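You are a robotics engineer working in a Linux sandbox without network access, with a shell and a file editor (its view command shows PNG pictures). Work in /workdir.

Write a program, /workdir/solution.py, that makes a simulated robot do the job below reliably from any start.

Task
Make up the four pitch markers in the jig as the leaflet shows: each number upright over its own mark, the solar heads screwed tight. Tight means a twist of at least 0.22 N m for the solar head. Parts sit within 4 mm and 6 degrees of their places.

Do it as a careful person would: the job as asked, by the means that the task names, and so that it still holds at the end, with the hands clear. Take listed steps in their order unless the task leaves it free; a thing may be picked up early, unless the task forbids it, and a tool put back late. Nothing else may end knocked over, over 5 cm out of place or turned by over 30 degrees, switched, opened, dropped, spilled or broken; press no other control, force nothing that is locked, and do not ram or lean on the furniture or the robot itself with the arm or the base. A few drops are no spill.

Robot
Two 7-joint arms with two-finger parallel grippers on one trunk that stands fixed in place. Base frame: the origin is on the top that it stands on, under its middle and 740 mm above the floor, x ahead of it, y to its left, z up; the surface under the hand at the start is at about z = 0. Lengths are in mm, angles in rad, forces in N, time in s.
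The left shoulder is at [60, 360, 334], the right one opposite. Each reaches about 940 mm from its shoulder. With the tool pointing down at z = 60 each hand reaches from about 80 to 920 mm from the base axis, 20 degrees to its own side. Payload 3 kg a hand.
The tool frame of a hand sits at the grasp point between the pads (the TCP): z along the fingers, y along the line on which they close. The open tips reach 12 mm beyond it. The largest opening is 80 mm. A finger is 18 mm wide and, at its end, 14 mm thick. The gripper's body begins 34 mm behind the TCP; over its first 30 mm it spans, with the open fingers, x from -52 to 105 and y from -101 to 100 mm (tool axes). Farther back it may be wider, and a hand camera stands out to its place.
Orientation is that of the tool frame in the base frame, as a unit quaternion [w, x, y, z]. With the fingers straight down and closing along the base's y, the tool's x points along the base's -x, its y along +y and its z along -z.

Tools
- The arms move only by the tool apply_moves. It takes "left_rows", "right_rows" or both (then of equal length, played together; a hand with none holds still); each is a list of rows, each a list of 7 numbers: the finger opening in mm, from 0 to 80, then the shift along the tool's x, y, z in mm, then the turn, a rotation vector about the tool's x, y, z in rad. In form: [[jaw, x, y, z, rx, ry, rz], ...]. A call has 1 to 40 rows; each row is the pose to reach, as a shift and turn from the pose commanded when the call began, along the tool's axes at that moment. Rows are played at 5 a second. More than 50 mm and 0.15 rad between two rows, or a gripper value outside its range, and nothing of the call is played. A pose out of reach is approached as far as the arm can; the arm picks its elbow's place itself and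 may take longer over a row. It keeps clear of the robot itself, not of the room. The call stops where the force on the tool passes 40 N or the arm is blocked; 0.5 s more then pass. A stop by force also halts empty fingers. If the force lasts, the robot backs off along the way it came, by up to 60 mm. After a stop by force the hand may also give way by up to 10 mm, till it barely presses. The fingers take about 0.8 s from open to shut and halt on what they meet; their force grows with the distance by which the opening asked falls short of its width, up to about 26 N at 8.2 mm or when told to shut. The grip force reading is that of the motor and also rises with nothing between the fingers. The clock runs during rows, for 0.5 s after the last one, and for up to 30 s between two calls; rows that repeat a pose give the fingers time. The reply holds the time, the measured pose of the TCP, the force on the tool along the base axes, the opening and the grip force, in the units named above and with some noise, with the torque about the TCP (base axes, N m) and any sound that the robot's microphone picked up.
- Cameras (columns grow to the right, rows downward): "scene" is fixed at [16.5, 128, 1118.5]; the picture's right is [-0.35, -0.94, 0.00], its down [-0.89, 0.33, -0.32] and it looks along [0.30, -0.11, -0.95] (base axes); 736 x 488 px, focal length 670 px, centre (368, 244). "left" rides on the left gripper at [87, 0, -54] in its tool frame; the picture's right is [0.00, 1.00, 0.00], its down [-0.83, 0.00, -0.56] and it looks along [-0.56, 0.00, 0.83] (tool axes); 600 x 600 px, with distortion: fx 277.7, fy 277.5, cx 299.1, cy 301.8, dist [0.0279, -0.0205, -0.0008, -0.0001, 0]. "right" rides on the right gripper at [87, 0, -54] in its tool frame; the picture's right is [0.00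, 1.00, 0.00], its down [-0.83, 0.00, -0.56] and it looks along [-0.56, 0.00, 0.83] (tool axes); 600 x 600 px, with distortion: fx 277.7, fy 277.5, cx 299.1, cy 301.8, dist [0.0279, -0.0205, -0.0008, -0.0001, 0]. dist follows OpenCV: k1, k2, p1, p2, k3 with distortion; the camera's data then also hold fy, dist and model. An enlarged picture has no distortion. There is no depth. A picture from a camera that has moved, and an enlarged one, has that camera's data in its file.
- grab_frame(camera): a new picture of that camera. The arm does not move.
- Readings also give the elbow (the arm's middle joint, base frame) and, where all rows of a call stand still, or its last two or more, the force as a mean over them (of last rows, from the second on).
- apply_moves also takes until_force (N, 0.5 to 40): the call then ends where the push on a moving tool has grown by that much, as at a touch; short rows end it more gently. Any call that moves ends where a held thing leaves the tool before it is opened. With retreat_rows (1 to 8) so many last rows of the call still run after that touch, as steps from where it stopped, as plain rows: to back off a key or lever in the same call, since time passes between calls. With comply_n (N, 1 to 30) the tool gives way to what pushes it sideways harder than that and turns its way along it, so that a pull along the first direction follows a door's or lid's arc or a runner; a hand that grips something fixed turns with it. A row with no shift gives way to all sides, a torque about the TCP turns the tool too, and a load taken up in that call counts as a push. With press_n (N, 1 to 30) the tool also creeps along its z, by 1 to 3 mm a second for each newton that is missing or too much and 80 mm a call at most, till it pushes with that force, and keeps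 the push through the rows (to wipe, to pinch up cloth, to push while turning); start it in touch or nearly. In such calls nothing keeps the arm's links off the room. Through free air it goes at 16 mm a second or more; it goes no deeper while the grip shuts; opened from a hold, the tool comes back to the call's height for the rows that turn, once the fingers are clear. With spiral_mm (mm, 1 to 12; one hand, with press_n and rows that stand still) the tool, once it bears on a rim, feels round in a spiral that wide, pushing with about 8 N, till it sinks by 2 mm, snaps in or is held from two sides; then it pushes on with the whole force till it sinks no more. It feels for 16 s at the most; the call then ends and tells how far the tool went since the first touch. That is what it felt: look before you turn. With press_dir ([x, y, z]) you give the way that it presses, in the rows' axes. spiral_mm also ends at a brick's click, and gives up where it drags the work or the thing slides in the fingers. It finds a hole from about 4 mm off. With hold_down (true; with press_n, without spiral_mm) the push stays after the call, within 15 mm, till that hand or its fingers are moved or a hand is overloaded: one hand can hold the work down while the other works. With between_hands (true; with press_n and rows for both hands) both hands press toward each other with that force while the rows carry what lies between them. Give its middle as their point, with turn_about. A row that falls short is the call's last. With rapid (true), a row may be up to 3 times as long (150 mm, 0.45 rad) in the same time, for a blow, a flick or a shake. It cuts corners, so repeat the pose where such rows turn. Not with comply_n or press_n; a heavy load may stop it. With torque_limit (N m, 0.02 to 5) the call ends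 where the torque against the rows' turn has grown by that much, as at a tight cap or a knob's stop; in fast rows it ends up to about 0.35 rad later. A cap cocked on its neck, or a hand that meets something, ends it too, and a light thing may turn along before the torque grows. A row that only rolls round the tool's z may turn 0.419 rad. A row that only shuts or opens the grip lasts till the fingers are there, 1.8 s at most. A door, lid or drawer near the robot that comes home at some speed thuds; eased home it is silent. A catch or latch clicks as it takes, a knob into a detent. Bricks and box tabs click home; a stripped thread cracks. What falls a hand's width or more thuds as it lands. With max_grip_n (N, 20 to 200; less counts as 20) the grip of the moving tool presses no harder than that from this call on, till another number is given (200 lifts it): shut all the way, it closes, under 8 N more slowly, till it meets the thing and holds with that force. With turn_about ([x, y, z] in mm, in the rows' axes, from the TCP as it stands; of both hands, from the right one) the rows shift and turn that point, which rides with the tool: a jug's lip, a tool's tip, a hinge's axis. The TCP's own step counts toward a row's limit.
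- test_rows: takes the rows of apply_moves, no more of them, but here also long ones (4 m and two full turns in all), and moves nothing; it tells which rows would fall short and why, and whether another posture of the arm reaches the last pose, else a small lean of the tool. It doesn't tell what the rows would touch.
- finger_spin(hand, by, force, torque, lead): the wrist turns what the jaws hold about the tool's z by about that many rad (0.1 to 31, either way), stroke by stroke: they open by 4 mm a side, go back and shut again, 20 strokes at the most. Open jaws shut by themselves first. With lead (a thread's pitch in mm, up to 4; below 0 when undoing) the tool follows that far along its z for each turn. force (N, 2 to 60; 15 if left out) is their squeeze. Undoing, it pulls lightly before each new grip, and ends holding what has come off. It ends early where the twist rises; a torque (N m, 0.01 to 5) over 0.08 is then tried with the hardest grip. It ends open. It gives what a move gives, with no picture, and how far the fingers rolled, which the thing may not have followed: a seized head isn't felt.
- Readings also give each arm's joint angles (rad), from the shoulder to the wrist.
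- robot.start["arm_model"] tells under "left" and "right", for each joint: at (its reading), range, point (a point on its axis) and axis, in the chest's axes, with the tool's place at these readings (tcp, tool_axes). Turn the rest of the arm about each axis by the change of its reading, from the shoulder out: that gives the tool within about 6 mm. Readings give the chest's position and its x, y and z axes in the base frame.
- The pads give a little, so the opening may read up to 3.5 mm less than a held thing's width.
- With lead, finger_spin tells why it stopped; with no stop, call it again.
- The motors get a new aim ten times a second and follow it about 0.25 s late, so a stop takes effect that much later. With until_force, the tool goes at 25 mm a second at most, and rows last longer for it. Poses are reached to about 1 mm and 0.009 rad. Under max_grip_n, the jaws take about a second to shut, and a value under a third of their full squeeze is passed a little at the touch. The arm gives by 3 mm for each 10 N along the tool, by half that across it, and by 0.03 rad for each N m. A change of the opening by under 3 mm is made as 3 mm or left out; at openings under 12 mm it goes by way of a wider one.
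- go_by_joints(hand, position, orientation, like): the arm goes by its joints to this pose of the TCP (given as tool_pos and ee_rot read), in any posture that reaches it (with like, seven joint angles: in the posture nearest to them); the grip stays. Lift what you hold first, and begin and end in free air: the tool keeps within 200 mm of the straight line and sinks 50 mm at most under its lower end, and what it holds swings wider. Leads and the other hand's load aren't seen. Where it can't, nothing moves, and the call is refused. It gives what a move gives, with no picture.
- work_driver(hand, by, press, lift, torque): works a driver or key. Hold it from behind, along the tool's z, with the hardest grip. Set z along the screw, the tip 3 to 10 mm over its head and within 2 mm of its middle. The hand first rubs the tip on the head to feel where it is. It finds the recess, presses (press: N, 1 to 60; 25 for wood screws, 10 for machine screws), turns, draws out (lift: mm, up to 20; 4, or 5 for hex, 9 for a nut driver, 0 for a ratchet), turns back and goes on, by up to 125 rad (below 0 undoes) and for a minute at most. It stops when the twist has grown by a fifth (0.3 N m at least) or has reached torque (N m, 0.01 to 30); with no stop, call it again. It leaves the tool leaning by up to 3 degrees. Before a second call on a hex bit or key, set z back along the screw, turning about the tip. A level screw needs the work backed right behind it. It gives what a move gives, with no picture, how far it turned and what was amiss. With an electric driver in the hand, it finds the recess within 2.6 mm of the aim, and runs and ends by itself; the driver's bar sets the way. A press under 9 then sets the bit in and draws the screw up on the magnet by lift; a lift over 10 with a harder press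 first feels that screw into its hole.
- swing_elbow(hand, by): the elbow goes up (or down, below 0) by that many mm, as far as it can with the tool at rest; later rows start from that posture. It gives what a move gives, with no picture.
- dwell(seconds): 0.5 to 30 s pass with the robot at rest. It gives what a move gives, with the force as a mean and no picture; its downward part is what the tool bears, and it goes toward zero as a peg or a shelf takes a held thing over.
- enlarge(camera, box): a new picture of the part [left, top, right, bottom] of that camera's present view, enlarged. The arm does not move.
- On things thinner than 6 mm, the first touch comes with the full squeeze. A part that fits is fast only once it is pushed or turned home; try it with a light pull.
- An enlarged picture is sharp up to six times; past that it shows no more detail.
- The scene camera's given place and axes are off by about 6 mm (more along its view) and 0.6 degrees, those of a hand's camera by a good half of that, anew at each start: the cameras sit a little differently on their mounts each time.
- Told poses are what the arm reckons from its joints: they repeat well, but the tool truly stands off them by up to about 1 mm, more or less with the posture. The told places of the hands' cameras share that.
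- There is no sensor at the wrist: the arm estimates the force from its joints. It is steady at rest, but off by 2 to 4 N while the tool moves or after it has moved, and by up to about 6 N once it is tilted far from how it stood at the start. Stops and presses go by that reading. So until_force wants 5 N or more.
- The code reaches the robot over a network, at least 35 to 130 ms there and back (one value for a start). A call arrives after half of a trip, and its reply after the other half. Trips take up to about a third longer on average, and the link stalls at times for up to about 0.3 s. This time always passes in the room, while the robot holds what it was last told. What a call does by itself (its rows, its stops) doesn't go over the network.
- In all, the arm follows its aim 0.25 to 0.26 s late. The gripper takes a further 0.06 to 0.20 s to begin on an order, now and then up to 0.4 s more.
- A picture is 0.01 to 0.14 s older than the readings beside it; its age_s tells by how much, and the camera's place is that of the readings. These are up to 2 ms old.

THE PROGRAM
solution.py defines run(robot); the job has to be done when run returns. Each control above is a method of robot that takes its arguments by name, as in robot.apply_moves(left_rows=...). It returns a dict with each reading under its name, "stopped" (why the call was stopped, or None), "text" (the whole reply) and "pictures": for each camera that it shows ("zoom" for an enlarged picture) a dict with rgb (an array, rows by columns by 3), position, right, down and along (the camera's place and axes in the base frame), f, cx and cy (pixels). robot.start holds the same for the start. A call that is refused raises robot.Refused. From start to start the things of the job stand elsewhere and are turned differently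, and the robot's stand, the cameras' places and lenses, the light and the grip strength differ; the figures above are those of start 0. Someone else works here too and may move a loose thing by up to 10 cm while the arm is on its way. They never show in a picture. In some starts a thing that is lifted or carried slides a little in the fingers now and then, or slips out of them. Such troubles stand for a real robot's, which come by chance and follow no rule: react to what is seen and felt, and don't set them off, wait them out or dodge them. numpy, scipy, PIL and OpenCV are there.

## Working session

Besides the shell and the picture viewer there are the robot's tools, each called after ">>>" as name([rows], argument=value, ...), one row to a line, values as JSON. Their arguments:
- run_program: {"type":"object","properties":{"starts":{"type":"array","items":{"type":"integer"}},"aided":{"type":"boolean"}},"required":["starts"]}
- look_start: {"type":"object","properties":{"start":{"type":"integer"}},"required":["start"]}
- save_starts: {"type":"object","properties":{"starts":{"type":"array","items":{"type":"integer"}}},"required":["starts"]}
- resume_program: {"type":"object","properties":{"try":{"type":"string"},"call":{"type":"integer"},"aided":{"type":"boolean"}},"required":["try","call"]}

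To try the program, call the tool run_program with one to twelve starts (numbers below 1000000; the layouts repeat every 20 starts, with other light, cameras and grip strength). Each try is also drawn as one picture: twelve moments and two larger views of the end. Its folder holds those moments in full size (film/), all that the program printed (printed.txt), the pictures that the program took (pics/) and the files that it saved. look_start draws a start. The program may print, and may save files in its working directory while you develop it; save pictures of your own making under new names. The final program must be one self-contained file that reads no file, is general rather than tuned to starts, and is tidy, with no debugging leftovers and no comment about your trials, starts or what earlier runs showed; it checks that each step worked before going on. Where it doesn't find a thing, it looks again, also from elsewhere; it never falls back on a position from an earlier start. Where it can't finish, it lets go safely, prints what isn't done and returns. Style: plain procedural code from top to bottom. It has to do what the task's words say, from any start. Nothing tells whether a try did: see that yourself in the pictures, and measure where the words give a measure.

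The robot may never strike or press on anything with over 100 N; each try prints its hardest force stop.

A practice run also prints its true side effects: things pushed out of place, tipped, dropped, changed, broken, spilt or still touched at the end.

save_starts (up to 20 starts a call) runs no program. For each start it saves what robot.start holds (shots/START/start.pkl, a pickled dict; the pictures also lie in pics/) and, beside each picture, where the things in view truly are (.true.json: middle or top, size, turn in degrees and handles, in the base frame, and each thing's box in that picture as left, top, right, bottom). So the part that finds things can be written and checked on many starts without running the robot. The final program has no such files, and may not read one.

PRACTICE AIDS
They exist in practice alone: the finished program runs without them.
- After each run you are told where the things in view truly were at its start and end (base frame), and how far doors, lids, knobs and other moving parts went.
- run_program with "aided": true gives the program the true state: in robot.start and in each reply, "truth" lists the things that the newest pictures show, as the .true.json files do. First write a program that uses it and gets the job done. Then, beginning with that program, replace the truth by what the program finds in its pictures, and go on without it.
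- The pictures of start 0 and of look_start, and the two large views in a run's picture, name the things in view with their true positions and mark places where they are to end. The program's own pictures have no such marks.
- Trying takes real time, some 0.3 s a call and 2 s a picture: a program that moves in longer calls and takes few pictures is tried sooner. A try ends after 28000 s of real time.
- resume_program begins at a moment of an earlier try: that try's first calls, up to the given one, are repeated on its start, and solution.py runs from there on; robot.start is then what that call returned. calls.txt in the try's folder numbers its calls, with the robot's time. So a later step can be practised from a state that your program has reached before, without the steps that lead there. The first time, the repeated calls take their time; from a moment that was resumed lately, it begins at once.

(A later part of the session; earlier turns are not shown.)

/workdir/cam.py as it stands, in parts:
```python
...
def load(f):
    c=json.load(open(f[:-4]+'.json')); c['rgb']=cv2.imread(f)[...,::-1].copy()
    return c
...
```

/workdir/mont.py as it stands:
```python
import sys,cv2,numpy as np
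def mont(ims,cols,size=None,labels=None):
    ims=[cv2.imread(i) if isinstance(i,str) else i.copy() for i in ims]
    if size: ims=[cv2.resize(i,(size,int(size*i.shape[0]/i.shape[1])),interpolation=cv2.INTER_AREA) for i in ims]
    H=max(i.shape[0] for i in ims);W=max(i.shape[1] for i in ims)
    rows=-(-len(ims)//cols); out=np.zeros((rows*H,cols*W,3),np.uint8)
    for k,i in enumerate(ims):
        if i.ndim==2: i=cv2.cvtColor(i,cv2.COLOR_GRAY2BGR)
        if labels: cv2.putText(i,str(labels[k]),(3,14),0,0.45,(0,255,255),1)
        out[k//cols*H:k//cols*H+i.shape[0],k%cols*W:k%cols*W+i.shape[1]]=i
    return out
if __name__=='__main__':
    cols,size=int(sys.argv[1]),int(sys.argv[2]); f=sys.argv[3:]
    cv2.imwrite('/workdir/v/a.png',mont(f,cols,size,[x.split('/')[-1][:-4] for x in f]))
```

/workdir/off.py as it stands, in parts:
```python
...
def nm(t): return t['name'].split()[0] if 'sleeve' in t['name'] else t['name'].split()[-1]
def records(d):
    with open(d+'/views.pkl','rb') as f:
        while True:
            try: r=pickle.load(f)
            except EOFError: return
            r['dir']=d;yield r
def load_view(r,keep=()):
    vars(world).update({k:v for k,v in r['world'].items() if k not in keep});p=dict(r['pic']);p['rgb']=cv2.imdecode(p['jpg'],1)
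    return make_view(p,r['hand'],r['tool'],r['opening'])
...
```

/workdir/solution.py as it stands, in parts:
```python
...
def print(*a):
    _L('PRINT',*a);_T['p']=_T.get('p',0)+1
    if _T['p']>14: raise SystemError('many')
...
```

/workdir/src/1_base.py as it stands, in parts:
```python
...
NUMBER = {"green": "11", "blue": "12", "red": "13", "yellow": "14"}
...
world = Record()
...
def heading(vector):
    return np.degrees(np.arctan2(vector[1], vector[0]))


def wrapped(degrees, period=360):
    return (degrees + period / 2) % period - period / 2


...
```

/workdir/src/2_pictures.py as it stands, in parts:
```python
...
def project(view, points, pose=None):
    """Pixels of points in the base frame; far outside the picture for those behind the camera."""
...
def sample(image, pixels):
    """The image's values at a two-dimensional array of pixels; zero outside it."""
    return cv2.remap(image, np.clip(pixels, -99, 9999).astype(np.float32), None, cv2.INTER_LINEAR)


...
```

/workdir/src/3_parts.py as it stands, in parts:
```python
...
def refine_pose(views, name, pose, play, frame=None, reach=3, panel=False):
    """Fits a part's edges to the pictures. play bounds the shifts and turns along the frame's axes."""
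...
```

```bash
cd /workdir && cat src/7_survey.py src/8_handle.py src/9_run.py src/debug.txt; cat ed.py rep.py off.py t7.py
```

```text
# ---------------------------------------------------------------- looking round

def aimed_at(point, reach, yaw, tilt):
    """The tool pose that has a point in the middle of the hand camera's picture, so far from the lens."""
    return tool_pose(point, yaw, tilt) @ make_pose(-np.add((87, 0, -54), reach * np.array([-0.56, 0, 0.83])))


def bearing(hand, point):
    return heading(point - shoulder(hand))


def hands_for(point):
    """Both hands, the one that reaches the point more easily first."""
    return sorted(HANDS, key=lambda hand: abs(length((point - shoulder(hand))[:2]) - 450))


def look_from(choices):
    """A picture from the first of the hands and poses that can be taken up; None if none can."""
    for hand, pose in choices:
        way = follow(hand, [pose])
        if way and clearances(hand, way, 80, obstacles(hand)).min() > 20:
            try:
                travel(hand, pose)
                return look(hand)
            except Setback as setback:
                print(setback)
    return None


def look_down_on(point, reach, turn=0):
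    point = np.array(point, float)
    return look_from((hand, aimed_at(point, reach, yaw + turn, tilt)) for tilt in (30, 15, 0)
                     for hand in hands_for(point) for yaw in (0, bearing(hand, point), bearing(hand, point) + 180))


def lookouts(middle):
    """Points all over the table to look down on, in one sweep."""
    return [(x, middle + y, 0) for k, y in enumerate(range(-500, 501, 250)) for x in (180, 400, 600)[::(-1) ** k]]


def note_parts(view):
    """Brings the list of loose parts up to date from a picture."""
    if view is None:
        return
    found = find_parts(view)

    def still_there(part):
        if any(length((part.pose - other.pose)[:2, 3]) < 32 for other in found):
            return False
        ray = view.pose[:3, 3] - part.pose[:3, 3]
        plain = ray[2] > 0.7 * length(ray) and outline(view, part.name, part.pose)[3].sum() > 0.95
        return not plain or search_pose(view, part.name, [part.pose], 10)[0] > 0.25

    world.loose = found + [part for part in world.loose if still_there(part)]


def calibrate_camera(hand):
    """Finds the hand camera's mounting error and the jig's exact pose, from pictures all round the jig."""
    views = []
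    for attempt in range(3):
        for along, reach, turn in ((0, 340, None), (0, 210, 85), (100, 190, None), (-100, 190, None), (0, 210, -90), (0, 210, -175)):
            point = to_base(world.jig, along * Y)
            yaw = 10 * attempt + (0 if turn is None else bearing(hand, point) + SIDE[hand] * turn)
            view = look_from((hand, aimed_at(point, reach + more, yaw, tilt)) for more in (0, 60) for tilt in (0, 15, 30))
            views += [view] if view else []
        mount, jig, misfit = calibrate(views)
        if len(views) > 2 and misfit < 1:
            world.mount[hand], world.jig = mount, jig
            world.jig_for[hand] = jig
            return views
    raise Setback(f"the {hand} camera's pictures of the jig don't agree")


def survey():
    """Finds the jig, the leaflet and the loose parts; gives the colours of the jig's marks."""
    views = []
    for count, point in enumerate([(430, 330, 0), (430, -330, 0), (430, 0, 0)] + lookouts(0), 1):
        view = look_down_on(point, 480)
        if view:
            world.cast.setdefault(view.hand, colour_cast(view))
            views.append(view)
        if count >= 3 and world.jig is None:
            world.jig = find_jig(views)
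        if world.jig is not None:
            world.leaflet = find_leaflet(views)
        if world.leaflet is not None:
            break
    else:
        raise Setback("the jig and the leaflet don't show")
    close = calibrate_camera("right") + calibrate_camera("left")
    for view in views:
        view.pose = nudged(view.told, world.mount[view.hand], view.told)
    leaflet = find_leaflet(views)
    world.leaflet = world.leaflet if leaflet is None else leaflet
    for view in views + close:
        note_parts(view)
    return read_marks(close)


def seek(name):
    """The loose parts of this name; looks for them, from more and more places, while none is known."""
    places = [(point, 420, 0) for point in lookouts(world.jig[1, 3])]
    places += [(point, 280, turn) for turn in (90, -90) for point in lookouts(world.jig[1, 3])]
    for place in places:
        parts = [part for part in world.loose if part.name == name]
        if parts:
            return parts
        note_parts(look_down_on(*place))
    raise Setback(f"no {title(name)} is to be found")


# ---------------------------------------------------------------- picking and placing

def seat_pose(hand, name, hole, yaw=0):
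    return world.jig_for[hand] @ make_pose((0, hole, SEAT[name]), spin(Z, yaw))


def seats(hand, name, hole):
    """The poses in which a part may go into its marker."""
    return [seat_pose(hand, name, hole, yaw) for yaw in range(0, 360, 90 if name == "stake" else 15)]


def opening_for(name):
    return 2 * RADIUS[name] + 14


def grips(part):
    """Groups of tool poses that take hold of a part, the best group first."""
    middle, axis = part.pose[:3, 3], part.pose[:3, 2]
    if abs(axis[2]) > 0.7:
        spot = middle + (HALF[part.name] - 4.5) * Z
        for tilt in (0, 15, -15, 30, -30, 42):
            yield [tool_pose(spot + min(abs(tilt) / 7, 3) * Z, yaw, tilt) for yaw in range(0, 360, 15)]
    else:
        spot = middle + 22 * axis
        for turn, tilt in ((0, 42), (0, 30), (180, -30), (0, 15), (180, -15), (180, 0)):
            yield [tool_pose(spot, heading(axis) + turn, tilt) @ make_pose(-2.5 * Z)]


def plan_delivery(hand, load, goals, without=None):
    """How best to bring the load to one of the goals, and how far over it to let go; None if there is no way."""
    bodies, opening, options = obstacles(hand, without), opening_for(load.name), []
    for goal in goals:
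        for drop in range(0, 1 if load.name == "head" else 21, 4):
            release = shifted(goal @ np.linalg.inv(load.hold), drop * Z)
            way = follow(hand, [release])
            if way and clearances(hand, way, opening, bodies).min() < 1.5:
                continue
            way = way and follow(hand, [above(load, goal), release, release @ make_pose(-50 * Z)])
            if way and (room := clearances(hand, way, opening, bodies)).min() > 1:
                turned = abs(wrapped(heading(release[:3, 1]) - heading(world.jig[:3, 1])))
                options.append(Record(goal=goal, drop=drop, cost=awkwardness(hand, way, room) + drop / 4 + turned / 400))
            break
    return min(options, key=lambda option: option.cost, default=None)


def above(load, goal):
    """The tool pose that holds the load clear over its goal, in line with it."""
    clear = 15 if load.name == "stake" else SEAT["stake"] + HALF["stake"] + 12
    return raised(goal, JIG_TOP + clear + HALF[load.name]) @ np.linalg.inv(load.hold)


def plan_grip(part, hole):
    """A hand and a tool pose that take hold of the part so that it can go on to its seat; None if there are none."""
    for group in grips(part):
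        options = []
        for hand in HANDS:
            bodies = obstacles(hand, part)
            for pose in group:
                way = follow(hand, [pose, shifted(pose, 70 * Z)])
                if way and (room := clearances(hand, way, opening_for(part.name), bodies)).min() > 0.8:
                    options.append((awkwardness(hand, way, room), hand, pose))
        for _, hand, pose in sorted(options, key=lambda option: option[0]):
            load = Record(name=part.name, hold=np.linalg.inv(pose) @ part.pose)
            if plan_delivery(hand, load, seats(hand, part.name, hole), part):
                return hand, pose
    return None


def pick(name, hole):
    """Takes up a part of this name; gives the hand that holds it."""
    for part in sorted(seek(name), key=lambda part: -part.score):
        plan = plan_grip(part, hole)
        if plan:
            break
    else:
        raise Setback(f"no {title(name)} can be reached")
    for _ in range(6):
        hand, pose = plan
        if max(gap(tool(hand), shifted(pose, 70 * Z))) > 3:
            travel(hand, shifted(pose, 70 * Z))
        if width(hand) < 75:
            set_jaw(hand, 80)
        view = look(hand)
        note_parts(view)
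        near = [other for other in world.loose if other.name == name and other.view is view
                and length((other.pose - part.pose)[:2, 3]) < 125]
        if not near:
            world.loose = [other for other in world.loose if other is not part]
            note_parts(look_down_on(part.pose[:3, 3], 300))
            raise Setback(f"the {title(name)} isn't where it was")
        seen = min(near, key=lambda other: length((other.pose - part.pose)[:2, 3]))
        moved, part = length((seen.pose - part.pose)[:2, 3]), seen
        if moved < 6:
            break
        plan = plan_grip(part, hole)
        if not plan:
            raise Setback(f"the {title(name)} can't be reached")
    else:
        raise Setback(f"the {title(name)} doesn't keep still")
    pose = min((other for group in grips(part) for other in group), key=lambda other: sum(gap(pose, other)))
    world.jaw[hand] = opening_for(name)
    arrive(hand, shifted(pose, 32 * Z), 15)
    arrive(hand, pose, 5, until_force=10)
    settle(hand, pose)
    set_jaw(hand, 0)
    world.loose = [other for other in world.loose if other is not part]
    if abs(width(hand) + 1 - 2 * RADIUS[name]) > 3.5:
        set_jaw(hand, opening_for(name))
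        world.lost = pose[:3, 3]
        raise Setback(f"the fingers didn't close on the {title(name)}")
    world.load[hand] = Record(name=name, hold=np.linalg.inv(tool(hand)) @ part.pose)
    arrive(hand, shifted(pose, 70 * Z), 15)
    return hand


def check_hold(hand):
    """Measures how the load sits in the fingers now."""
    load, view = world.load[hand], look(hand)
    pose = refine_pose([view], load.name, tool(hand) @ load.hold, (3, 0.5, 3, 0.005, 0.1, 0.005), tool(hand))
    load.seen = np.linalg.inv(tool(hand)) @ pose


def place(hand, hole):
    """Puts the hand's load into or onto the marker in this hole, and lets go."""
    load = world.load[hand]
    plan = plan_delivery(hand, load, seats(hand, load.name, hole))
    if not plan:
        raise Setback(f"the {title(load.name)} can't be brought to its place")
    goal, drop = plan.goal, plan.drop
    travel(hand, above(load, goal))
    check_hold(hand)
    settle(hand, above(load, goal))
    release = shifted(goal @ np.linalg.inv(load.hold), drop * Z)
    glide(hand, release, 4, until_force=8)
    if tool(hand)[2, 3] > release[2, 3] + (7 if load.name == "head" else 3):
        raise Setback(f"the {title(load.name)} doesn't go home")
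    world.load[hand] = None
    set_jaw(hand, opening_for(load.name))
    world.fitted.append(Record(name=load.name, hole=hole, pose=goal))
    if load.name == "head":
        for _ in range(3):
            if act(world.robot.finger_spin, hand=hand, by=31, lead=1.25, torque=0.35):
                break
    glide(hand, tool(hand) @ make_pose(-50 * Z), 15)
    set_jaw(hand, 80)
    look(hand)


# ---------------------------------------------------------------- the job

def fit(name, hole):
    for _ in range(4):
        try:
            if world.lost is not None:
                spot, world.lost = world.lost, None
                note_parts(look_down_on(spot, 350))
            held = [hand for hand in HANDS if world.load[hand]]
            place(held[0] if held else pick(name, hole), hole)
            return
        except Setback as setback:
            print(setback)
    raise Setback(f"the {title(name)} couldn't be fitted")


def run(robot):
    vars(world).update(robot=robot, reading=dict(robot.start), jig=None, leaflet=None, lost=None, loose=[], fitted=[],
                       jig_for={}, cast={}, mount={hand: np.zeros(6) for hand in HANDS},
                       load=dict.fromkeys(HANDS), jaw=dict.fromkeys(HANDS, 80))
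    try:
        colours = survey()
        for names in (["stake"] * 4, colours, ["lens"] * 4, ["head"] * 4):
            for name, hole in zip(names, HOLES):
                fit(name, hole)
    except Setback as setback:
        print(setback)
    for hand in HANDS:
        park(hand)


# ================= practice harness
import pickle as _pk, sys as _sys, time as _time, traceback as _tb, builtins as _bi
_FILTER=True
_log=open('log.txt','w');_views=[];_T={'t':None}
def _L(*a):
    _log.write(f"[{_T.get('n',0)} {world.reading.get('time_s',0):.0f}s] "+' '.join(str(np.round(x,2).tolist()) if isinstance(x,(np.ndarray,float,np.floating)) else str(x) for x in a)+'\n');_log.flush()
def print(*a):
    _L('PRINT',*a);_T['p']=_T.get('p',0)+1
    if _T['p']>14: raise SystemError('many')
def _nm(t): return t['name'].split()[0] if 'sleeve' in t['name'] else t['name'].split()[-1]
def _near(name,p):
    c=[t for t in _T['t'] or [] if _nm(t)==name]
    return min(c,key=lambda t:length(t['centre']-p)) if c else None
class _Robot:
    def __init__(s,r): s._r=r;s.start=r.start;s.Refused=r.Refused
    def __getattr__(s,k):
        f=getattr(s._r,k)
        def g(**a):
            _T['n']=_T.get('n',0)+1
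            who='/'.join(x.name for x in _tb.extract_stack()[:-1] if x.name not in('act','g','run','_run','<module>','fit','w','main','_run_code','_run_module_as_main'))[-60:]
            try: r=f(**a)
            except s.Refused as e:
                _L('REFUSED',k,who,e);raise
            if r.get('truth'): _T['t']=r['truth']
            h=a.get('hand') or ('left' if 'left_rows' in a else 'right' if 'right_rows' in a else None)
            if h and h+'_tool_pos' in r:
                ex={x:v for x,v in r.items() if not x.startswith(('left_','right_','chest','time','text','truth','pictures')) and v and 'joints allow' not in x}
                ld=world.load[h];t=ld and _near(ld.name,np.array(r[h+'_tool_pos']));held=''
                if t:
                    tp=make_pose(r[h+'_tool_pos'],Rotation.from_quat(np.roll(r[h+'_ee_rot'],-1)).as_matrix())
                    held=f"held {(to_local(tp,t['centre'])-ld.hold[:3,3]).round(1).tolist()} tilt {t['tilt']}"
                _L(' ',k[:5],who,h[0],r[h+'_tool_pos'],'F',r[h+'_wrist_force'],'w',r[h+'_gripper_width'],held,ex or '')
            return r
        return g
def _wrap(name,after):
    f=globals()[name]
    def w(*a,**k):
        t=_time.process_time();r=f(*a,**k);after(r,_time.process_time()-t,*a);return r
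    globals()[name]=w
def _mv(v,dt,picture,hand,tl,opening):
    who=[x.name for x in _tb.extract_stack()]
    pic={k:x for k,x in picture.items() if k!='rgb'};pic['jpg']=cv2.imencode('.jpg',np.asarray(picture['rgb'],np.uint8),[1,95])[1]
    _pk.dump(dict(n=_T['n'],pic=pic,hand=hand,tool=tl,opening=opening,who=who,truth=_T['t'],step=_T.get('step'),world={k:x for k,x in vars(world).items() if k in('jig','leaflet','mount','cast','fitted','load','jig_for')}),open('views.pkl','ab'))
_wrap('make_view',_mv)
_wrap('calibrate',lambda r,dt,v:_L('CAL',v[0].hand,len(v),r[0][:3],np.degrees(r[0][3:]),r[1][:3,3],heading(r[1][:3,0]),r[2]))
def _fp(r,dt,v):
    out=[]
    for p in r:
        t=_near(p.name,p.pose[:3,3]);e=length(t['centre']-p.pose[:3,3]) if t else -1
        out.append(f"{p.name}{'' if abs(p.pose[2,2])>.7 or p.name=='stake' else '(L)'}:{p.score:.2f}"+(f"/{e:.1f}" if 0<=e<12 else f"@{p.pose[0,3]:.0f},{p.pose[1,3]:.0f}"+('FALSE' if _T['t'] else '')))
    _L('  SEE',*out)
    if _FILTER: r[:]=[p for p,o in zip(r,out) if 'FALSE' not in o]
_wrap('find_parts',_fp)
_wrap('plan_grip',lambda r,dt,p,*a:_L('GRIP',p.name,p.pose[:3,3],p.pose[:3,2],r and (r[0],round(heading(r[1][:3,1])-90),round(float(r[1][2,0]),2)),dt))
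_fit=fit
def fit(*a):
    _T['step']=a;_L('STEP',*a)
    _pk.dump({k:([Record(**{x:y for x,y in vars(p).items() if x!='view'},view=None) for p in x] if k=='loose' else x) for k,x in vars(world).items() if k not in('robot','reading')},open(f"state{_T['n']}.pkl",'wb'))
    _fit(*a);p=seat_pose('left',*a[:2])[:3,3];t=_near(a[0],p)
    _L('DONE',*a,t and ((t['centre']-p).round(1).tolist(),t['yaw'],t['tilt']))
_run=run
def run(robot):
    try: _run(_Robot(robot))
    except Exception: _L('CRASH',_tb.format_exc());_bi.print('CRASH')
    _L('END',_time.process_time())
import glob
def rep(old,new,count=1):
    hits=[p for p in glob.glob('/workdir/src/*') if old in open(p).read()]
    assert len(hits)==1,(old,hits)
    s=open(hits[0]).read();assert count==0 or s.count(old)==count,(old,s.count(old))
    open(hits[0],'w').write(s.replace(old,new))
def fn(name,new):
    """replace a whole top-level function"""
    import re
    for p in glob.glob('/workdir/src/*.py'):
        s=open(p).read();m=re.search(r'^def '+name+r'\(.*?(?=^\S|\Z)',s,re.S|re.M)
        if m:
            open(p,'w').write(s[:m.start()]+(new.strip('\n')+('\n\n\n' if not(p.endswith('9_run.py') and m.end()==len(s)) else '\n') if new.strip() else '')+s[m.end():]);return
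    assert 0,name
import sys,glob,re,json
ds=sorted(glob.glob('runs/*'));n=sys.argv[1] if len(sys.argv)>1 else ds[-1][5:8]
for d in ds:
    if d[5:8]!=n: continue
    print('==',d);last=None;prev=[0,0,0];done=0
    for l in open(d+'/log.txt'):
        done+='DONE' in l
        m=re.search(r'held (\[.*?\])',l);show=re.search('PRINT|CRASH|REFUSED|END|^\\w+Error|NOTE',l)
        if 'GRIP' in l: prev=[0,0,0]
        if m:
            v=json.loads(m[1]);show=show or max(abs(a-b) for a,b in zip(v,prev))>2.2;prev=v
        if 'stopped' in l and not re.search('as much as was asked|torque asked',l): show=True
        if show and l.split(']',1)[-1]!=last: print(done,re.sub(r' F \[.*?\]','',l.strip())[:260]);last=l.split(']',1)[-1]
import glob,pickle,time,sys,re,json
exec(''.join(open(f).read() for f in sorted(glob.glob('/workdir/src/*.py'))))
from mont import mont
S0=pickle.load(open('/workdir/shots/0/start.pkl','rb'))
vars(world).update(robot=Record(start=S0),reading=dict(S0),jig=None,leaflet=None,loose=[],fitted=[],load=dict.fromkeys(HANDS))
def nm(t): return t['name'].split()[0] if 'sleeve' in t['name'] else t['name'].split()[-1]
def records(d):
    with open(d+'/views.pkl','rb') as f:
        while True:
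            try: r=pickle.load(f)
            except EOFError: return
            r['dir']=d;yield r
def load_view(r,keep=()):
    vars(world).update({k:v for k,v in r['world'].items() if k not in keep});p=dict(r['pic']);p['rgb']=cv2.imdecode(p['jpg'],1)
    return make_view(p,r['hand'],r['tool'],r['opening'])
def crop(v,p,name,pose,txt,S=150,mm=None):
    im=(255*(v.rgb[...,::-1]/255)**0.6).astype(np.uint8);u=project(v,p);r=pixels_per_mm(v,p)*(mm or (90 if name=='stake' else 50));k=S/2/r
    im=cv2.warpAffine(im,np.array([[k,0,S/2-k*u[0]],[0,k,S/2-k*u[1]]]),(S,S))
    if pose is not None:
        _,px,_,w=outline(v,name,pose)
        for q in px[w>0]: cv2.circle(im,tuple(((q-u)*k+S/2).round().astype(int)),0,(0,255,0))
    for i,t in enumerate(txt.split('\n')): cv2.putText(im,t,(1,10+11*i),0,0.36,(0,255,255))
    return im
from off import *
def why(hand,pose,opening,bodies,load=None):
    q=solve_arm(hand,pose)
    if q is None: return 'noIK'
    return [(i,round(c,1),b.half) for i,b in enumerate(bodies) if (c:=clearance(hand,q,opening,[b],load))<8]
def st(d,n): vars(world).update(pickle.load(open(f'runs/{d}/state{n}.pkl','rb')))
if __name__=='__main__':
    st('012_start1',113);p=[p for p in world.loose if p.name=='stake'][0];g=next(grips(p))[0]
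    print(world.leaflet[:3,3],heading(world.leaflet[:3,0]),why('left',g,30,obstacles('left',p)),why('left',shifted(g,70*Z),30,obstacles('left',p)))
    q=solve_arm('left',g);B=arm_balls('left',q);print((distance(fixtures()[-1],B[:,:3])-B[:,3]).round(),to_local(fixtures()[-1].pose,B[-8:,:3]).round())
```

View /workdir/start0/pics/000_scene.png

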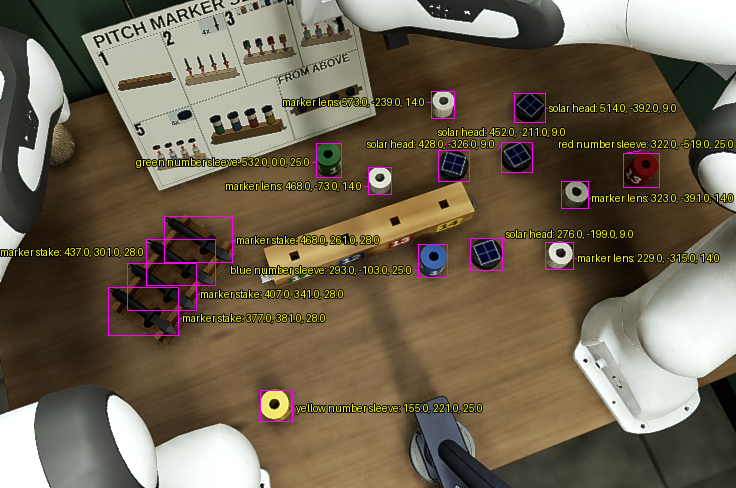

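```bash
cd /workdir; ls runs; cat mock.py; cat shots/0/pics/*scene*.true.json | head -60
```

```text
002_start0
003_start0
004_start0
005_start0
006_start0
007_start1
007_start10
007_start11
007_start13
007_start14
007_start15
007_start17
007_start2
007_start3
007_start5
007_start7
007_start8
008_start0
009_start0
010_start0
011_start0
012_start0
012_start1
012_start2
012_start3
013_start0
014_start4
014_start9
015_start4
016_start7
017_start4
017_start7
018_start4
import off
from off import *
G=vars(off)
class Refused(Exception): pass
class Mock:
    Refused=Refused
    def __init__(s): s.start=S0;s.q={h:np.array(S0[h+'_joint angles']) for h in HANDS};s.w=dict.fromkeys(HANDS,80);s.n=0
    def rep(s,stop=None):
        s.n+=1;r={'stopped':stop}
        for h in HANDS:
            p=arm_frames(h,s.q[h])[0];r.update({h+'_joint angles':s.q[h],h+'_tool_pos':p[:3,3],h+'_ee_rot':np.roll(Rotation.from_matrix(p[:3,:3]).as_quat(),1),h+'_gripper_width':s.w[h]})
        return r
    def apply_moves(s,left_rows=None,right_rows=None,**k):
        h='left' if left_rows else 'right';p=arm_frames(h,s.q[h])[0]
        for r in left_rows or right_rows:
            q=solve_arm(h,p@make_pose(r[1:4],cv2.Rodrigues(np.array(r[4:],float))[0]),s.q[h])
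            if q is not None: s.q[h]=q
        s.w[h]=r[0] or s.thick
        return s.rep()
    def go_by_joints(s,hand,position,orientation,like): s.q[hand]=np.array(like);return s.rep()
    def dwell(s,seconds): return s.rep()
def layout(seed):
    g=np.random.default_rng(seed);j=np.array([g.choice([274,324,374,374]),g.choice([-220,-120,-70,-20,30,80,180]),50.])
    if j[0]<300: j[1]=np.clip(j[1],-120,120)
    world.jig=make_pose(j);world.leaflet=make_pose(j+(g.uniform(175,245),g.uniform(-100,100),-50),spin(Z,g.uniform(-5,5)));world.jig_for=dict.fromkeys(HANDS,world.jig)
    for i in range(99):
        a=spin(Z,g.uniform(-40,40));c=j+(g.uniform(-50,95),g.uniform(290,370),-22)
        P=[Record(name='stake',pose=make_pose(c+a[:,1]*k,a@spin(Y,90)),score=1) for k in(-75,-25,25,75)]
        if min(distance(b,to_base(p.pose,part_points('stake'))).min() for p in P for b in fixtures()[1:])>15: break
    for n in [*NUMBER]+['lens']*4+['head']*4:
        while True:
            p=np.array([g.uniform(40,730),j[1]+g.uniform(-520,400 if n in NUMBER else 50),HALF[n]])
            if length(p[:2]-j[:2])<520 and min(length(p[:2]-shoulder(h)[:2]) for h in HANDS)>150 and length(p[:2])>130 and min(distance(b,p) for b in fixtures()[1:]+part_solids(P))>RADIUS[n]+(25 if p[1]>j[1]+200 else 8) and not(to_local(world.leaflet,p)[0]>-35 and abs(to_local(world.leaflet,p)[1])<250): break
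        P.append(Record(name=n,pose=make_pose(p),score=1))
    return P
def trial(seed):
    R=Mock();vars(world).update(robot=R,reading=dict(S0),lost=None,fitted=[],load=dict.fromkeys(HANDS),jaw=dict.fromkeys(HANDS,80),failed=[])
    world.loose=layout(seed);out=[];t=time.time()
    for names in (['stake']*4,[*NUMBER],['lens']*4,['head']*4):
        for name,hole in zip(names,HOLES):
            R.thick=2*RADIUS[name]
            for part in [p for p in world.loose if p.name==name]:
                plan=plan_grip(part,hole)
                if plan: break
            try:
                if not plan: raise Setback('nogrip')
                hand,pose=plan;travel(hand,shifted(pose,70*Z));world.loose=[p for p in world.loose if p is not part]
                set_jaw(hand,0);ld=world.load[hand]=Record(name=name,hold=np.linalg.inv(pose)@part.pose)
                pl=plan_delivery(hand,ld,seats(hand,name,hole));goal,drop=pl.goal,pl.drop;travel(hand,above(ld,goal));arrive(hand,shifted(goal@np.linalg.inv(ld.hold),drop*Z));world.load[hand]=None
                arrive(hand,tool(hand)@make_pose(-50*Z));set_jaw(hand,80)
                tl=round(np.degrees(np.arcsin(pose[2,0])))
                if tl!=(42 if name=='stake' else 0) or drop>(12 if name in NUMBER else 0): out.append(f'{name[:2]}{tl}/{drop}')
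            except Setback as e:
                out.append(f'**{name}{part.pose[:2,3].round().tolist()}>{hole} {e}{"+" if any(world.load.values()) else ""}**');world.loose=[p for p in world.loose if p is not part];world.load=dict.fromkeys(HANDS)
            world.fitted.append(Record(name=name,hole=hole,pose=seat_pose('left',name,hole)))
    return f"{seed} {world.jig[:2,3].tolist()} {world.leaflet[:2,3].round().tolist()} {time.time()-t:.0f}s "+' '.join(out)
if __name__=='__main__':
    from multiprocessing import Pool
    for r in Pool(2).imap(trial,range(int(sys.argv[1]),int(sys.argv[2]))): print(r,flush=True)
{"time_s": 0.0, "things": [{"name": "marker stake", "centre": [377.0, 381.0, 28.0], "size": [38.0, 38.0, 142.0], "yaw": -53.0, "tilt": 90, "foot_top_z": [9.0, 47.0], "box": [108, 287, 178, 335]}, {"name": "green number sleeve", "centre": [532.0, 0.0, 25.0], "size": [44.0, 44.0, 50.0], "yaw": 60.0, "tilt": 0, "foot_top_z": [0.0, 50.0], "box": [316, 143, 341, 177]}, {"name": "marker lens", "centre": [323.0, -391.0, 14.0], "size": [40.0, 40.0, 28.0], "yaw": -91.0, "tilt": 0, "foot_top_z": [0.0, 28.0], "box": [561, 181, 588, 208]}, {"name": "marker stake", "centre": [407.0, 341.0, 28.0], "size": [38.0, 38.0, 142.0], "yaw": -53.0, "tilt": 90, "foot_top_z": [9.0, 47.0], "box": [127, 263, 196, 310]}, {"name": "blue number sleeve", "centre": [293.0, -103.0, 25.0], "size": [44.0, 44.0, 50.0], "yaw": -79.0, "tilt": 0, "foot_top_z": [0.0, 50.0], "box": [418, 244, 447, 277]}, {"name": "marker lens", "centre": [468.0, -73.0, 14.0], "size": [40.0, 40.0, 28.0], "yaw": 126.0, "tilt": 0, "foot_top_z": [0.0, 28.0], "box": [368, 167, 391, 194]}, {"name": "marker stake", "centre": [437.0, 301.0, 28.0], "size": [38.0, 38.0, 142.0], "yaw": -53.0, "tilt": 90, "foot_top_z": [9.0, 47.0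], "box": [146, 239, 215, 285]}, {"name": "red number sleeve", "centre": [322.0, -519.0, 25.0], "size": [44.0, 44.0, 50.0], "yaw": 80.0, "tilt": 0, "foot_top_z": [0.0, 50.0], "box": [623, 153, 659, 187]}, {"name": "marker lens", "centre": [229.0, -315.0, 14.0], "size": [40.0, 40.0, 28.0], "yaw": -81.0, "tilt": 0, "foot_top_z": [0.0, 28.0], "box": [545, 242, 573, 269]}, {"name": "marker stake", "centre": [468.0, 261.0, 28.0], "size": [38.0, 38.0, 142.0], "yaw": -53.0, "tilt": 90, "foot_top_z": [9.0, 47.0], "box": [164, 216, 232, 262]}, {"name": "yellow number sleeve", "centre": [155.0, 221.0, 25.0], "size": [44.0, 44.0, 50.0], "yaw": -131.0, "tilt": 0, "foot_top_z": [0.0, 50.0], "box": [260, 390, 292, 421]}, {"name": "marker lens", "centre": [573.0, -239.0, 14.0], "size": [40.0, 40.0, 28.0], "yaw": 72.0, "tilt": 0, "foot_top_z": [0.0, 28.0], "box": [431, 91, 454, 118]}, {"name": "solar head", "centre": [276.0, -199.0, 9.0], "size": [54.0, 54.0, 18.0], "yaw": 90.0, "tilt": 0, "foot_top_z": [0.0, 18.0], "box": [470, 238, 502, 270]}, {"name": "solar head", "centre": [452.0, -211.0, 9.0], "size": [54.0, 54.0, 18.0], "yaw": -128.0, "tilt": 0, "foot_top_z": [0.0, 18.0], "box": [438, 150, 469, 181]}, {"name": "solar head", "centre": [428.0, -326.0, 9.0], "size": [54.0, 54.0, 18.0], "yaw": 99.0, "tilt": 0, "foot_top_z": [0.0, 18.0], "box": [501, 142, 532, 172]}, {"name": "solar head", "centre": [514.0, -392.0, 9.0], "size": [54.0, 54.0, 18.0], "yaw": 24.0, "tilt": 0, "foot_top_z": [0.0, 18.0], "box": [514, 93, 545, 122]}]}
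```

```bash
cd /workdir && ls runs/002_start0/pics runs/005_start0/pics | head -80; ls runs/017_start4; cat runs/017_start4/log.txt | sed -n 60,130p | cut -c1-220
```

```text
runs/002_start0/pics:
000_left.json
000_left.png
000_right.json
000_right.png
000_scene.json
000_scene.png
002_right.json
002_right.png
003_zoom.json
003_zoom.png
004_zoom.json
004_zoom.png
005_zoom.json
005_zoom.png
006_zoom.json
006_zoom.png
007_zoom.json
007_zoom.png
009_left.json
009_left.png
010_zoom.json
010_zoom.png
013_right.json
013_right.png
014_zoom.json
014_zoom.png

runs/005_start0/pics:
000_left.json
000_left.png
000_right.json
000_right.png
000_scene.json
000_scene.png
018_left.json
018_left.png
020_left.json
020_left.png
024_left.json
024_left.png
030_right.json
030_right.png
033_right.json
033_right.png
037_zoom.json
037_zoom.png
043_zoom.json
043_zoom.png
046_zoom.json
046_zoom.png
049_right.json
049_right.png
055_right.json
055_right.png
057_right.json
057_right.png
062_zoom.json
062_zoom.png
068_zoom.json
068_zoom.png
071_zoom.json
071_zoom.png
074_right.json
074_right.png
079_right.json
079_right.png
081_right.json
081_right.png
086_zoom.json
086_zoom.png
092_zoom.json
092_zoom.png
094_zoom.json
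094_zoom.png
097_zoom.json
097_zoom.png
100_zoom.json
100_zoom.png
103_right.json
calls.txt
film
film.png
log.txt
pics
printed.txt
solution.py
state108.pkl
state129.pkl
state150.pkl
state171.pkl
state191.pkl
state50.pkl
state69.pkl
state89.pkl
views.pkl
[74 143s]   SEE yellow:0.95/0.4 stake:0.96/0.8 stake:0.87/0.6 head(L):0.65@522,298FALSE
[75 143s]   apply pick/arrive/glide l [512.8, 294.3, 61.3] F [-0.2, 0.8, -0.8] w 30.1  
[76 146s]   apply pick/arrive/glide l [512.6, 294.2, 29.9] F [-0.7, -0.4, -0.3] w 30.1  
[77 148s]   apply pick/set_jaw l [512.6, 294.2, 29.7] F [-0.8, -0.6, -0.9] w 15.5  
[78 150s]   apply pick/arrive/glide l [512.1, 293.2, 100.6] F [-1.2, 0.0, -1.6] w 15.5 held [0.4, 0.5, -0.1] tilt 89 
[79 151s]   apply place/travel/go_to/glide l [512.0, 293.0, 259.7] F [0.2, -0.3, -1.6] w 15.3 held [0.2, 0.6, -0.1] tilt 89 
[80 154s]   go_by place/travel/go_to l [375.9, 24.9, 259.6] F [-1.6, 0.1, -2.1] w 15.3 held [-0.2, 0.1, 0.0] tilt 1 
[81 159s]   apply place/travel/go_to/arrive/glide l [375.9, 25.2, 159.6] F [-1.0, 0.4, -2.1] w 15.3 held [-0.3, 0.4, 0.1] tilt 1 
[84 162s]   apply place/glide l [376.4, 24.8, 97.2] F [-0.9, 2.6, -1.7] w 15.5 held [-0.9, 0.1, 0.2] tilt 0 
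[85 166s]   apply place/set_jaw l [376.2, 24.4, 97.2] F [-0.9, 0.0, -2.1] w 30.4  
[86 167s]   apply place/glide l [413.3, 25.0, 130.6] F [-1.1, -1.2, -1.8] w 30.4  
[87 169s]   apply place/set_jaw l [413.3, 24.9, 130.5] F [-1.1, -1.2, -1.8] w 79.7  
[89 171s] DONE stake 45 ([-0.3, 0.0, 0.1], 90.0, 0)
[89 171s] STEP stake -45
[89 171s] GRIP stake [471.52, 330.69, 28.0] [0.93, 0.37, -0.0] ('left', 22, 0.67) 0.18
[90 171s]   go_by pick/travel/go_to l [493.5, 339.2, 100.3] F [0.0, 0.1, -1.7] w 79.7  
[92 178s]   SEE yellow:0.76/0.2 stake:0.96/0.7 stake:0.91/0.1 head(L):0.69@502,343FALSE
[93 178s]   apply pick/arrive/glide l [493.1, 340.5, 61.2] F [-0.9, 0.3, -1.1] w 29.9  
[94 181s]   apply pick/arrive/glide l [493.3, 340.9, 30.2] F [-0.3, -0.3, -2.0] w 29.9  
[95 183s]   apply pick/set_jaw l [493.4, 340.9, 30.3] F [-0.3, -0.2, -1.8] w 15.1  
[96 184s]   apply pick/arrive/glide l [493.3, 340.4, 99.9] F [-0.3, 0.5, -1.8] w 15.1 held [0.6, 0.2, -0.2] tilt 90 
[97 186s]   apply place/travel/go_to/glide l [492.9, 340.4, 200.0] F [-0.3, 0.6, -0.8] w 15.1 held [-0.4, 0.0, 0.4] tilt 90 
[98 188s]   go_by place/travel/go_to l [375.8, -64.8, 199.8] F [-0.6, -0.6, -1.3] w 15.1 held [-0.3, 0.5, 0.3] tilt 0 
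[99 193s]   apply place/travel/go_to/arrive/glide l [377.8, -65.4, 159.6] F [-2.1, -1.8, -1.4] w 15.1 held [-0.6, 0.7, 0.3] tilt 0 
[102 196s]   apply place/settle/arrive/glide l [376.8, -66.0, 159.6] F [-1.2, -1.8, -1.5] w 15.1 held [-0.5, 0.3, 0.2] tilt 0 
[103 197s]   apply place/glide l [376.7, -64.8, 97.0] F [-0.7, -0.2, -1.4] w 15.1 held [-0.1, 0.3, 0.4] tilt 0 
[104 201s]   apply place/set_jaw l [376.7, -64.8, 97.0] F [-0.8, -0.3, -1.0] w 30.2  
[105 202s]   apply place/glide l [413.6, -64.4, 130.5] F [-2.0, -0.4, -0.1] w 30.2  
[106 204s]   apply place/set_jaw l [413.6, -64.5, 130.4] F [-2.0, -0.4, -0.1] w 79.9  
[108 207s] DONE stake -45 ([-0.4, 0.0, -0.0], 90.0, 0)
[108 207s] STEP stake -135
[108 207s] GRIP stake [452.07, 377.1, 28.0] [0.92, 0.38, -0.0] ('left', 22, 0.67) 0.14
[109 207s]   apply pick/travel/go_to/glide l [413.2, -64.3, 200.9] F [-1.4, -0.6, -1.8] w 79.9  
[110 209s]   go_by pick/travel/go_to l [473.7, 386.7, 199.7] F [-0.2, -1.0, -0.7] w 79.9  
[111 213s]   apply pick/travel/go_to/arrive/glide l [474.5, 385.8, 99.8] F [-0.5, 0.3, -1.1] w 79.9  
[113 216s]   SEE stake:0.96/0.2 head(L):0.72@482,389FALSE
[114 216s]   apply pick/arrive/glide l [473.7, 386.1, 61.9] F [-0.3, 0.2, -0.6] w 29.9  
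[115 218s]   apply pick/arrive/glide l [473.4, 386.0, 30.1] F [-0.7, 0.3, -1.7] w 29.9  
[116 221s]   apply pick/set_jaw l [473.4, 386.0, 30.2] F [-0.6, 0.2, -1.6] w 15.1  
[117 222s]   apply pick/arrive/glide l [474.0, 387.3, 99.7] F [-0.4, 0.6, -1.0] w 15.1 held [0.1, -0.6, -0.4] tilt 90 
[118 224s]   apply place/travel/go_to/glide l [473.0, 386.1, 200.3] F [0.0, 0.3, -2.5] w 15.1 held [-0.3, -0.4, -0.0] tilt 90 
[119 226s]   go_by place/travel/go_to l [525.9, 125.0, 203.2] F [-1.4, 0.2, -1.6] w 15.1 held [-0.3, -0.0, -0.6] tilt 60 
[120 229s]   go_by place/travel/go_to l [374.7, -157.0, 199.7] F [-1.3, -0.1, 0.1] w 15.1 held [-0.2, 0.5, -0.4] tilt 0 
[121 233s]   apply place/travel/go_to/arrive/glide l [374.8, -157.3, 159.4] F [-1.3, 0.2, -1.7] w 15.1 held [-0.6, -0.4, -0.4] tilt 0 
[124 235s]   apply place/glide l [374.6, -156.9, 96.2] F [-1.3, -0.1, -0.5] w 15.1 held [0.2, 0.4, -0.1] tilt 0 
[125 239s]   apply place/set_jaw l [374.6, -156.9, 96.1] F [-1.3, -0.1, -0.2] w 30.2  
[126 240s]   apply place/glide l [374.0, -193.7, 129.8] F [-0.9, 0.6, -1.0] w 30.2  
[127 242s]   apply place/set_jaw l [374.0, -193.6, 129.7] F [-0.9, 0.5, -1.0] w 79.9  
[129 245s] DONE stake -135 ([-0.5, 0.0, -0.1], 0.0, 0)
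[129 245s] STEP green 135
[129 245s] GRIP green [427.42, -261.14, 25.0] [0.0, 0.0, 1.0] ('left', -30, -0.0) 2.08
[130 245s]   apply pick/travel/go_to/glide l [375.0, -193.8, 176.5] F [-1.2, 0.8, 0.2] w 79.9  
[131 248s]   go_by pick/travel/go_to l [426.8, -261.5, 200.4] F [0.9, 1.1, -0.1] w 79.9  
[132 255s]   apply pick/travel/go_to/arrive/glide l [427.2, -260.3, 114.8] F [0.9, 0.6, -1.0] w 79.9  
[134 257s]   SEE green:0.94/0.3 head:0.98/0.9 lens:0.96/1.7 lens:0.93/0.7
[135 257s]   apply pick/arrive/glide l [427.6, -260.8, 77.1] F [0.6, 1.6, -0.3] w 58.0  
[136 260s]   apply pick/arrive/glide l [427.5, -261.2, 46.1] F [1.4, 0.9, -1.5] w 58.0  
[137 262s]   apply pick/set_jaw l [427.3, -261.3, 46.2] F [1.2, 0.7, -1.5] w 43.0  
[138 264s]   apply pick/arrive/glide l [427.3, -260.9, 114.8] F [1.0, -0.2, -1.3] w 43.0 held [0.8, -0.9, -0.4] tilt 0 
[139 266s]   apply place/travel/go_to/glide l [427.1, -260.6, 260.6] F [1.4, 0.8, -1.1] w 43.0 held [1.0, -0.2, -0.6] tilt 0 
[140 269s]   go_by place/travel/go_to l [440.8, -73.9, 293.3] F [1.2, 0.4, -0.5] w 43.0 held [0.9, -0.1, 0.1] tilt 0 
[141 271s]   go_by place/travel/go_to l [373.9, 115.4, 259.9] F [0.6, 0.0, -1.2] w 43.0 held [0.8, -0.4, -0.3] tilt 0 
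[142 273s]   apply place/travel/go_to/arrive/glide l [374.2, 114.2, 202.6] F [1.9, -0.2, -0.7] w 43.0 held [0.6, 0.2, 0.4] tilt 0 
[145 276s]   apply place/glide l [374.3, 114.1, 112.8] F [0.6, 0.7, -1.1] w 43.0 held [0.8, 0.2, -0.4] tilt 0 
[146 281s]   apply place/set_jaw l [374.3, 114.1, 112.8] F [0.6, 0.7, -0.8] w 58.1  
[147 283s]   apply place/glide l [374.0, 114.9, 162.5] F [0.9, 1.0, -0.6] w 58.1  
[148 284s]   apply place/set_jaw l [374.0, 114.8, 162.5] F [1.0, 1.0, -0.6] w 79.9  
[150 287s] DONE green 135 ([-1.2, 0.0, 0.2], 20.0, 0)
[150 287s] STEP blue 45
[150 287s] GRIP blue [442.61, 24.76, 25.0] [-0.0, -0.0, 1.0] ('right', -180, -0.0) 2.53
[151 287s]   go_by pick/travel/park/go_to l [548.1, 259.6, 444.8] F [1.7, 0.7, 1.3] w 79.9  
```

```bash
cd /workdir && python3 mont.py 3 500 runs/002_start0/pics/00[3-7]_zoom.png runs/002_start0/pics/002_right.png && python3 -c "
import cv2
a=cv2.imread('v/a.png');cv2.imwrite('v/a.png',a[::-1,::-1])"
```

```text
(no output)
```

View /workdir/v/a.png

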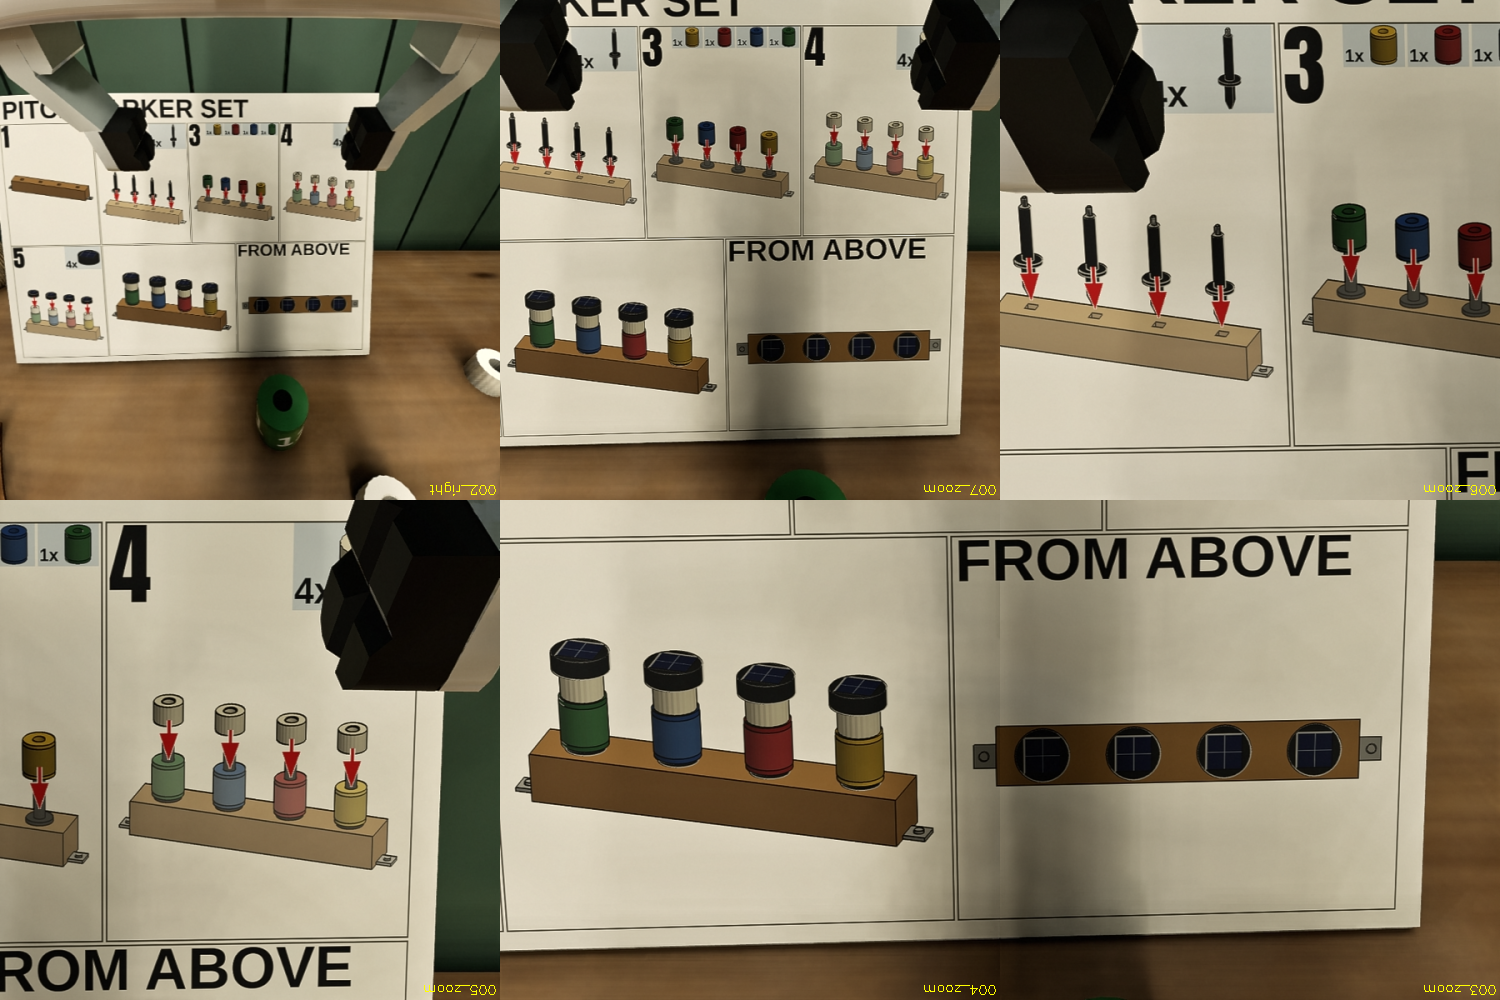

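```bash
cd /workdir && export OMP_NUM_THREADS=1 && cat > t10.py <<'E'
from off import *
import collections
tl=collections.Counter()
for f in glob.glob('shots/*/pics/*.true.json'):
    for t in json.load(open(f))['things']: tl[(nm(t),t.get('tilt'))]+=1
print(tl)
az=np.arange(-90,91,1.);zs=np.arange(24,-24.1,-0.38)
rows={c:[] for c in NUMBER}
for d in ['012_start0','012_start2','012_start3','017_start4','017_start7']:
    for r in records('runs/'+d):
        if 'check_hold' in r['who'] and r['step'][0] in NUMBER:
            v=load_view(r);ld=world.load[r['hand']];t=[t for t in r['truth'] if nm(t)==ld.name][0]
            pose=refine_pose([v],ld.name,r['tool']@ld.hold,(3,.5,3,.005,.1,.005),r['tool'])
            a0=t['yaw']-90;cam=heading(v.pose[:3,3]-pose[:3,3]);a0+=120*round(wrapped(cam-a0)/120)
            P=pose[:3,3]+np.stack(np.broadcast_arrays(21.8*np.cos(np.radians(a0+az))[None],21.8*np.sin(np.radians(a0+az))[None],zs[:,None]),-1)
            im=(255*(sample(v.rgb,project(v,P))[...,::-1]/255)**.6).astype(np.uint8).copy()
            im[:,90]=(255,0,255);im[63,::3]=(255,0,255)
            cv2.putText(im,f"{wrapped(a0-t['yaw']+90):.0f} {wrapped(cam-a0):.0f}",(2,10),0,.4,(0,255,255))
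            rows[ld.name].append(im)
n=max(map(len,rows.values()))
cv2.imwrite('v/a.png',cv2.resize(np.vstack([np.hstack(r+[r[0]*0]*(n-len(r))) for r in rows.values()]),None,fx=1.6,fy=1.6))
E
python3 t10.py
```

```text
Counter({('stake', 90): 240, ('lens', 0): 240, ('head', 0): 237, ('green', 0): 60, ('blue', 0): 60, ('red', 0): 60, ('yellow', 0): 60, ('leaflet', 0): 3})
```

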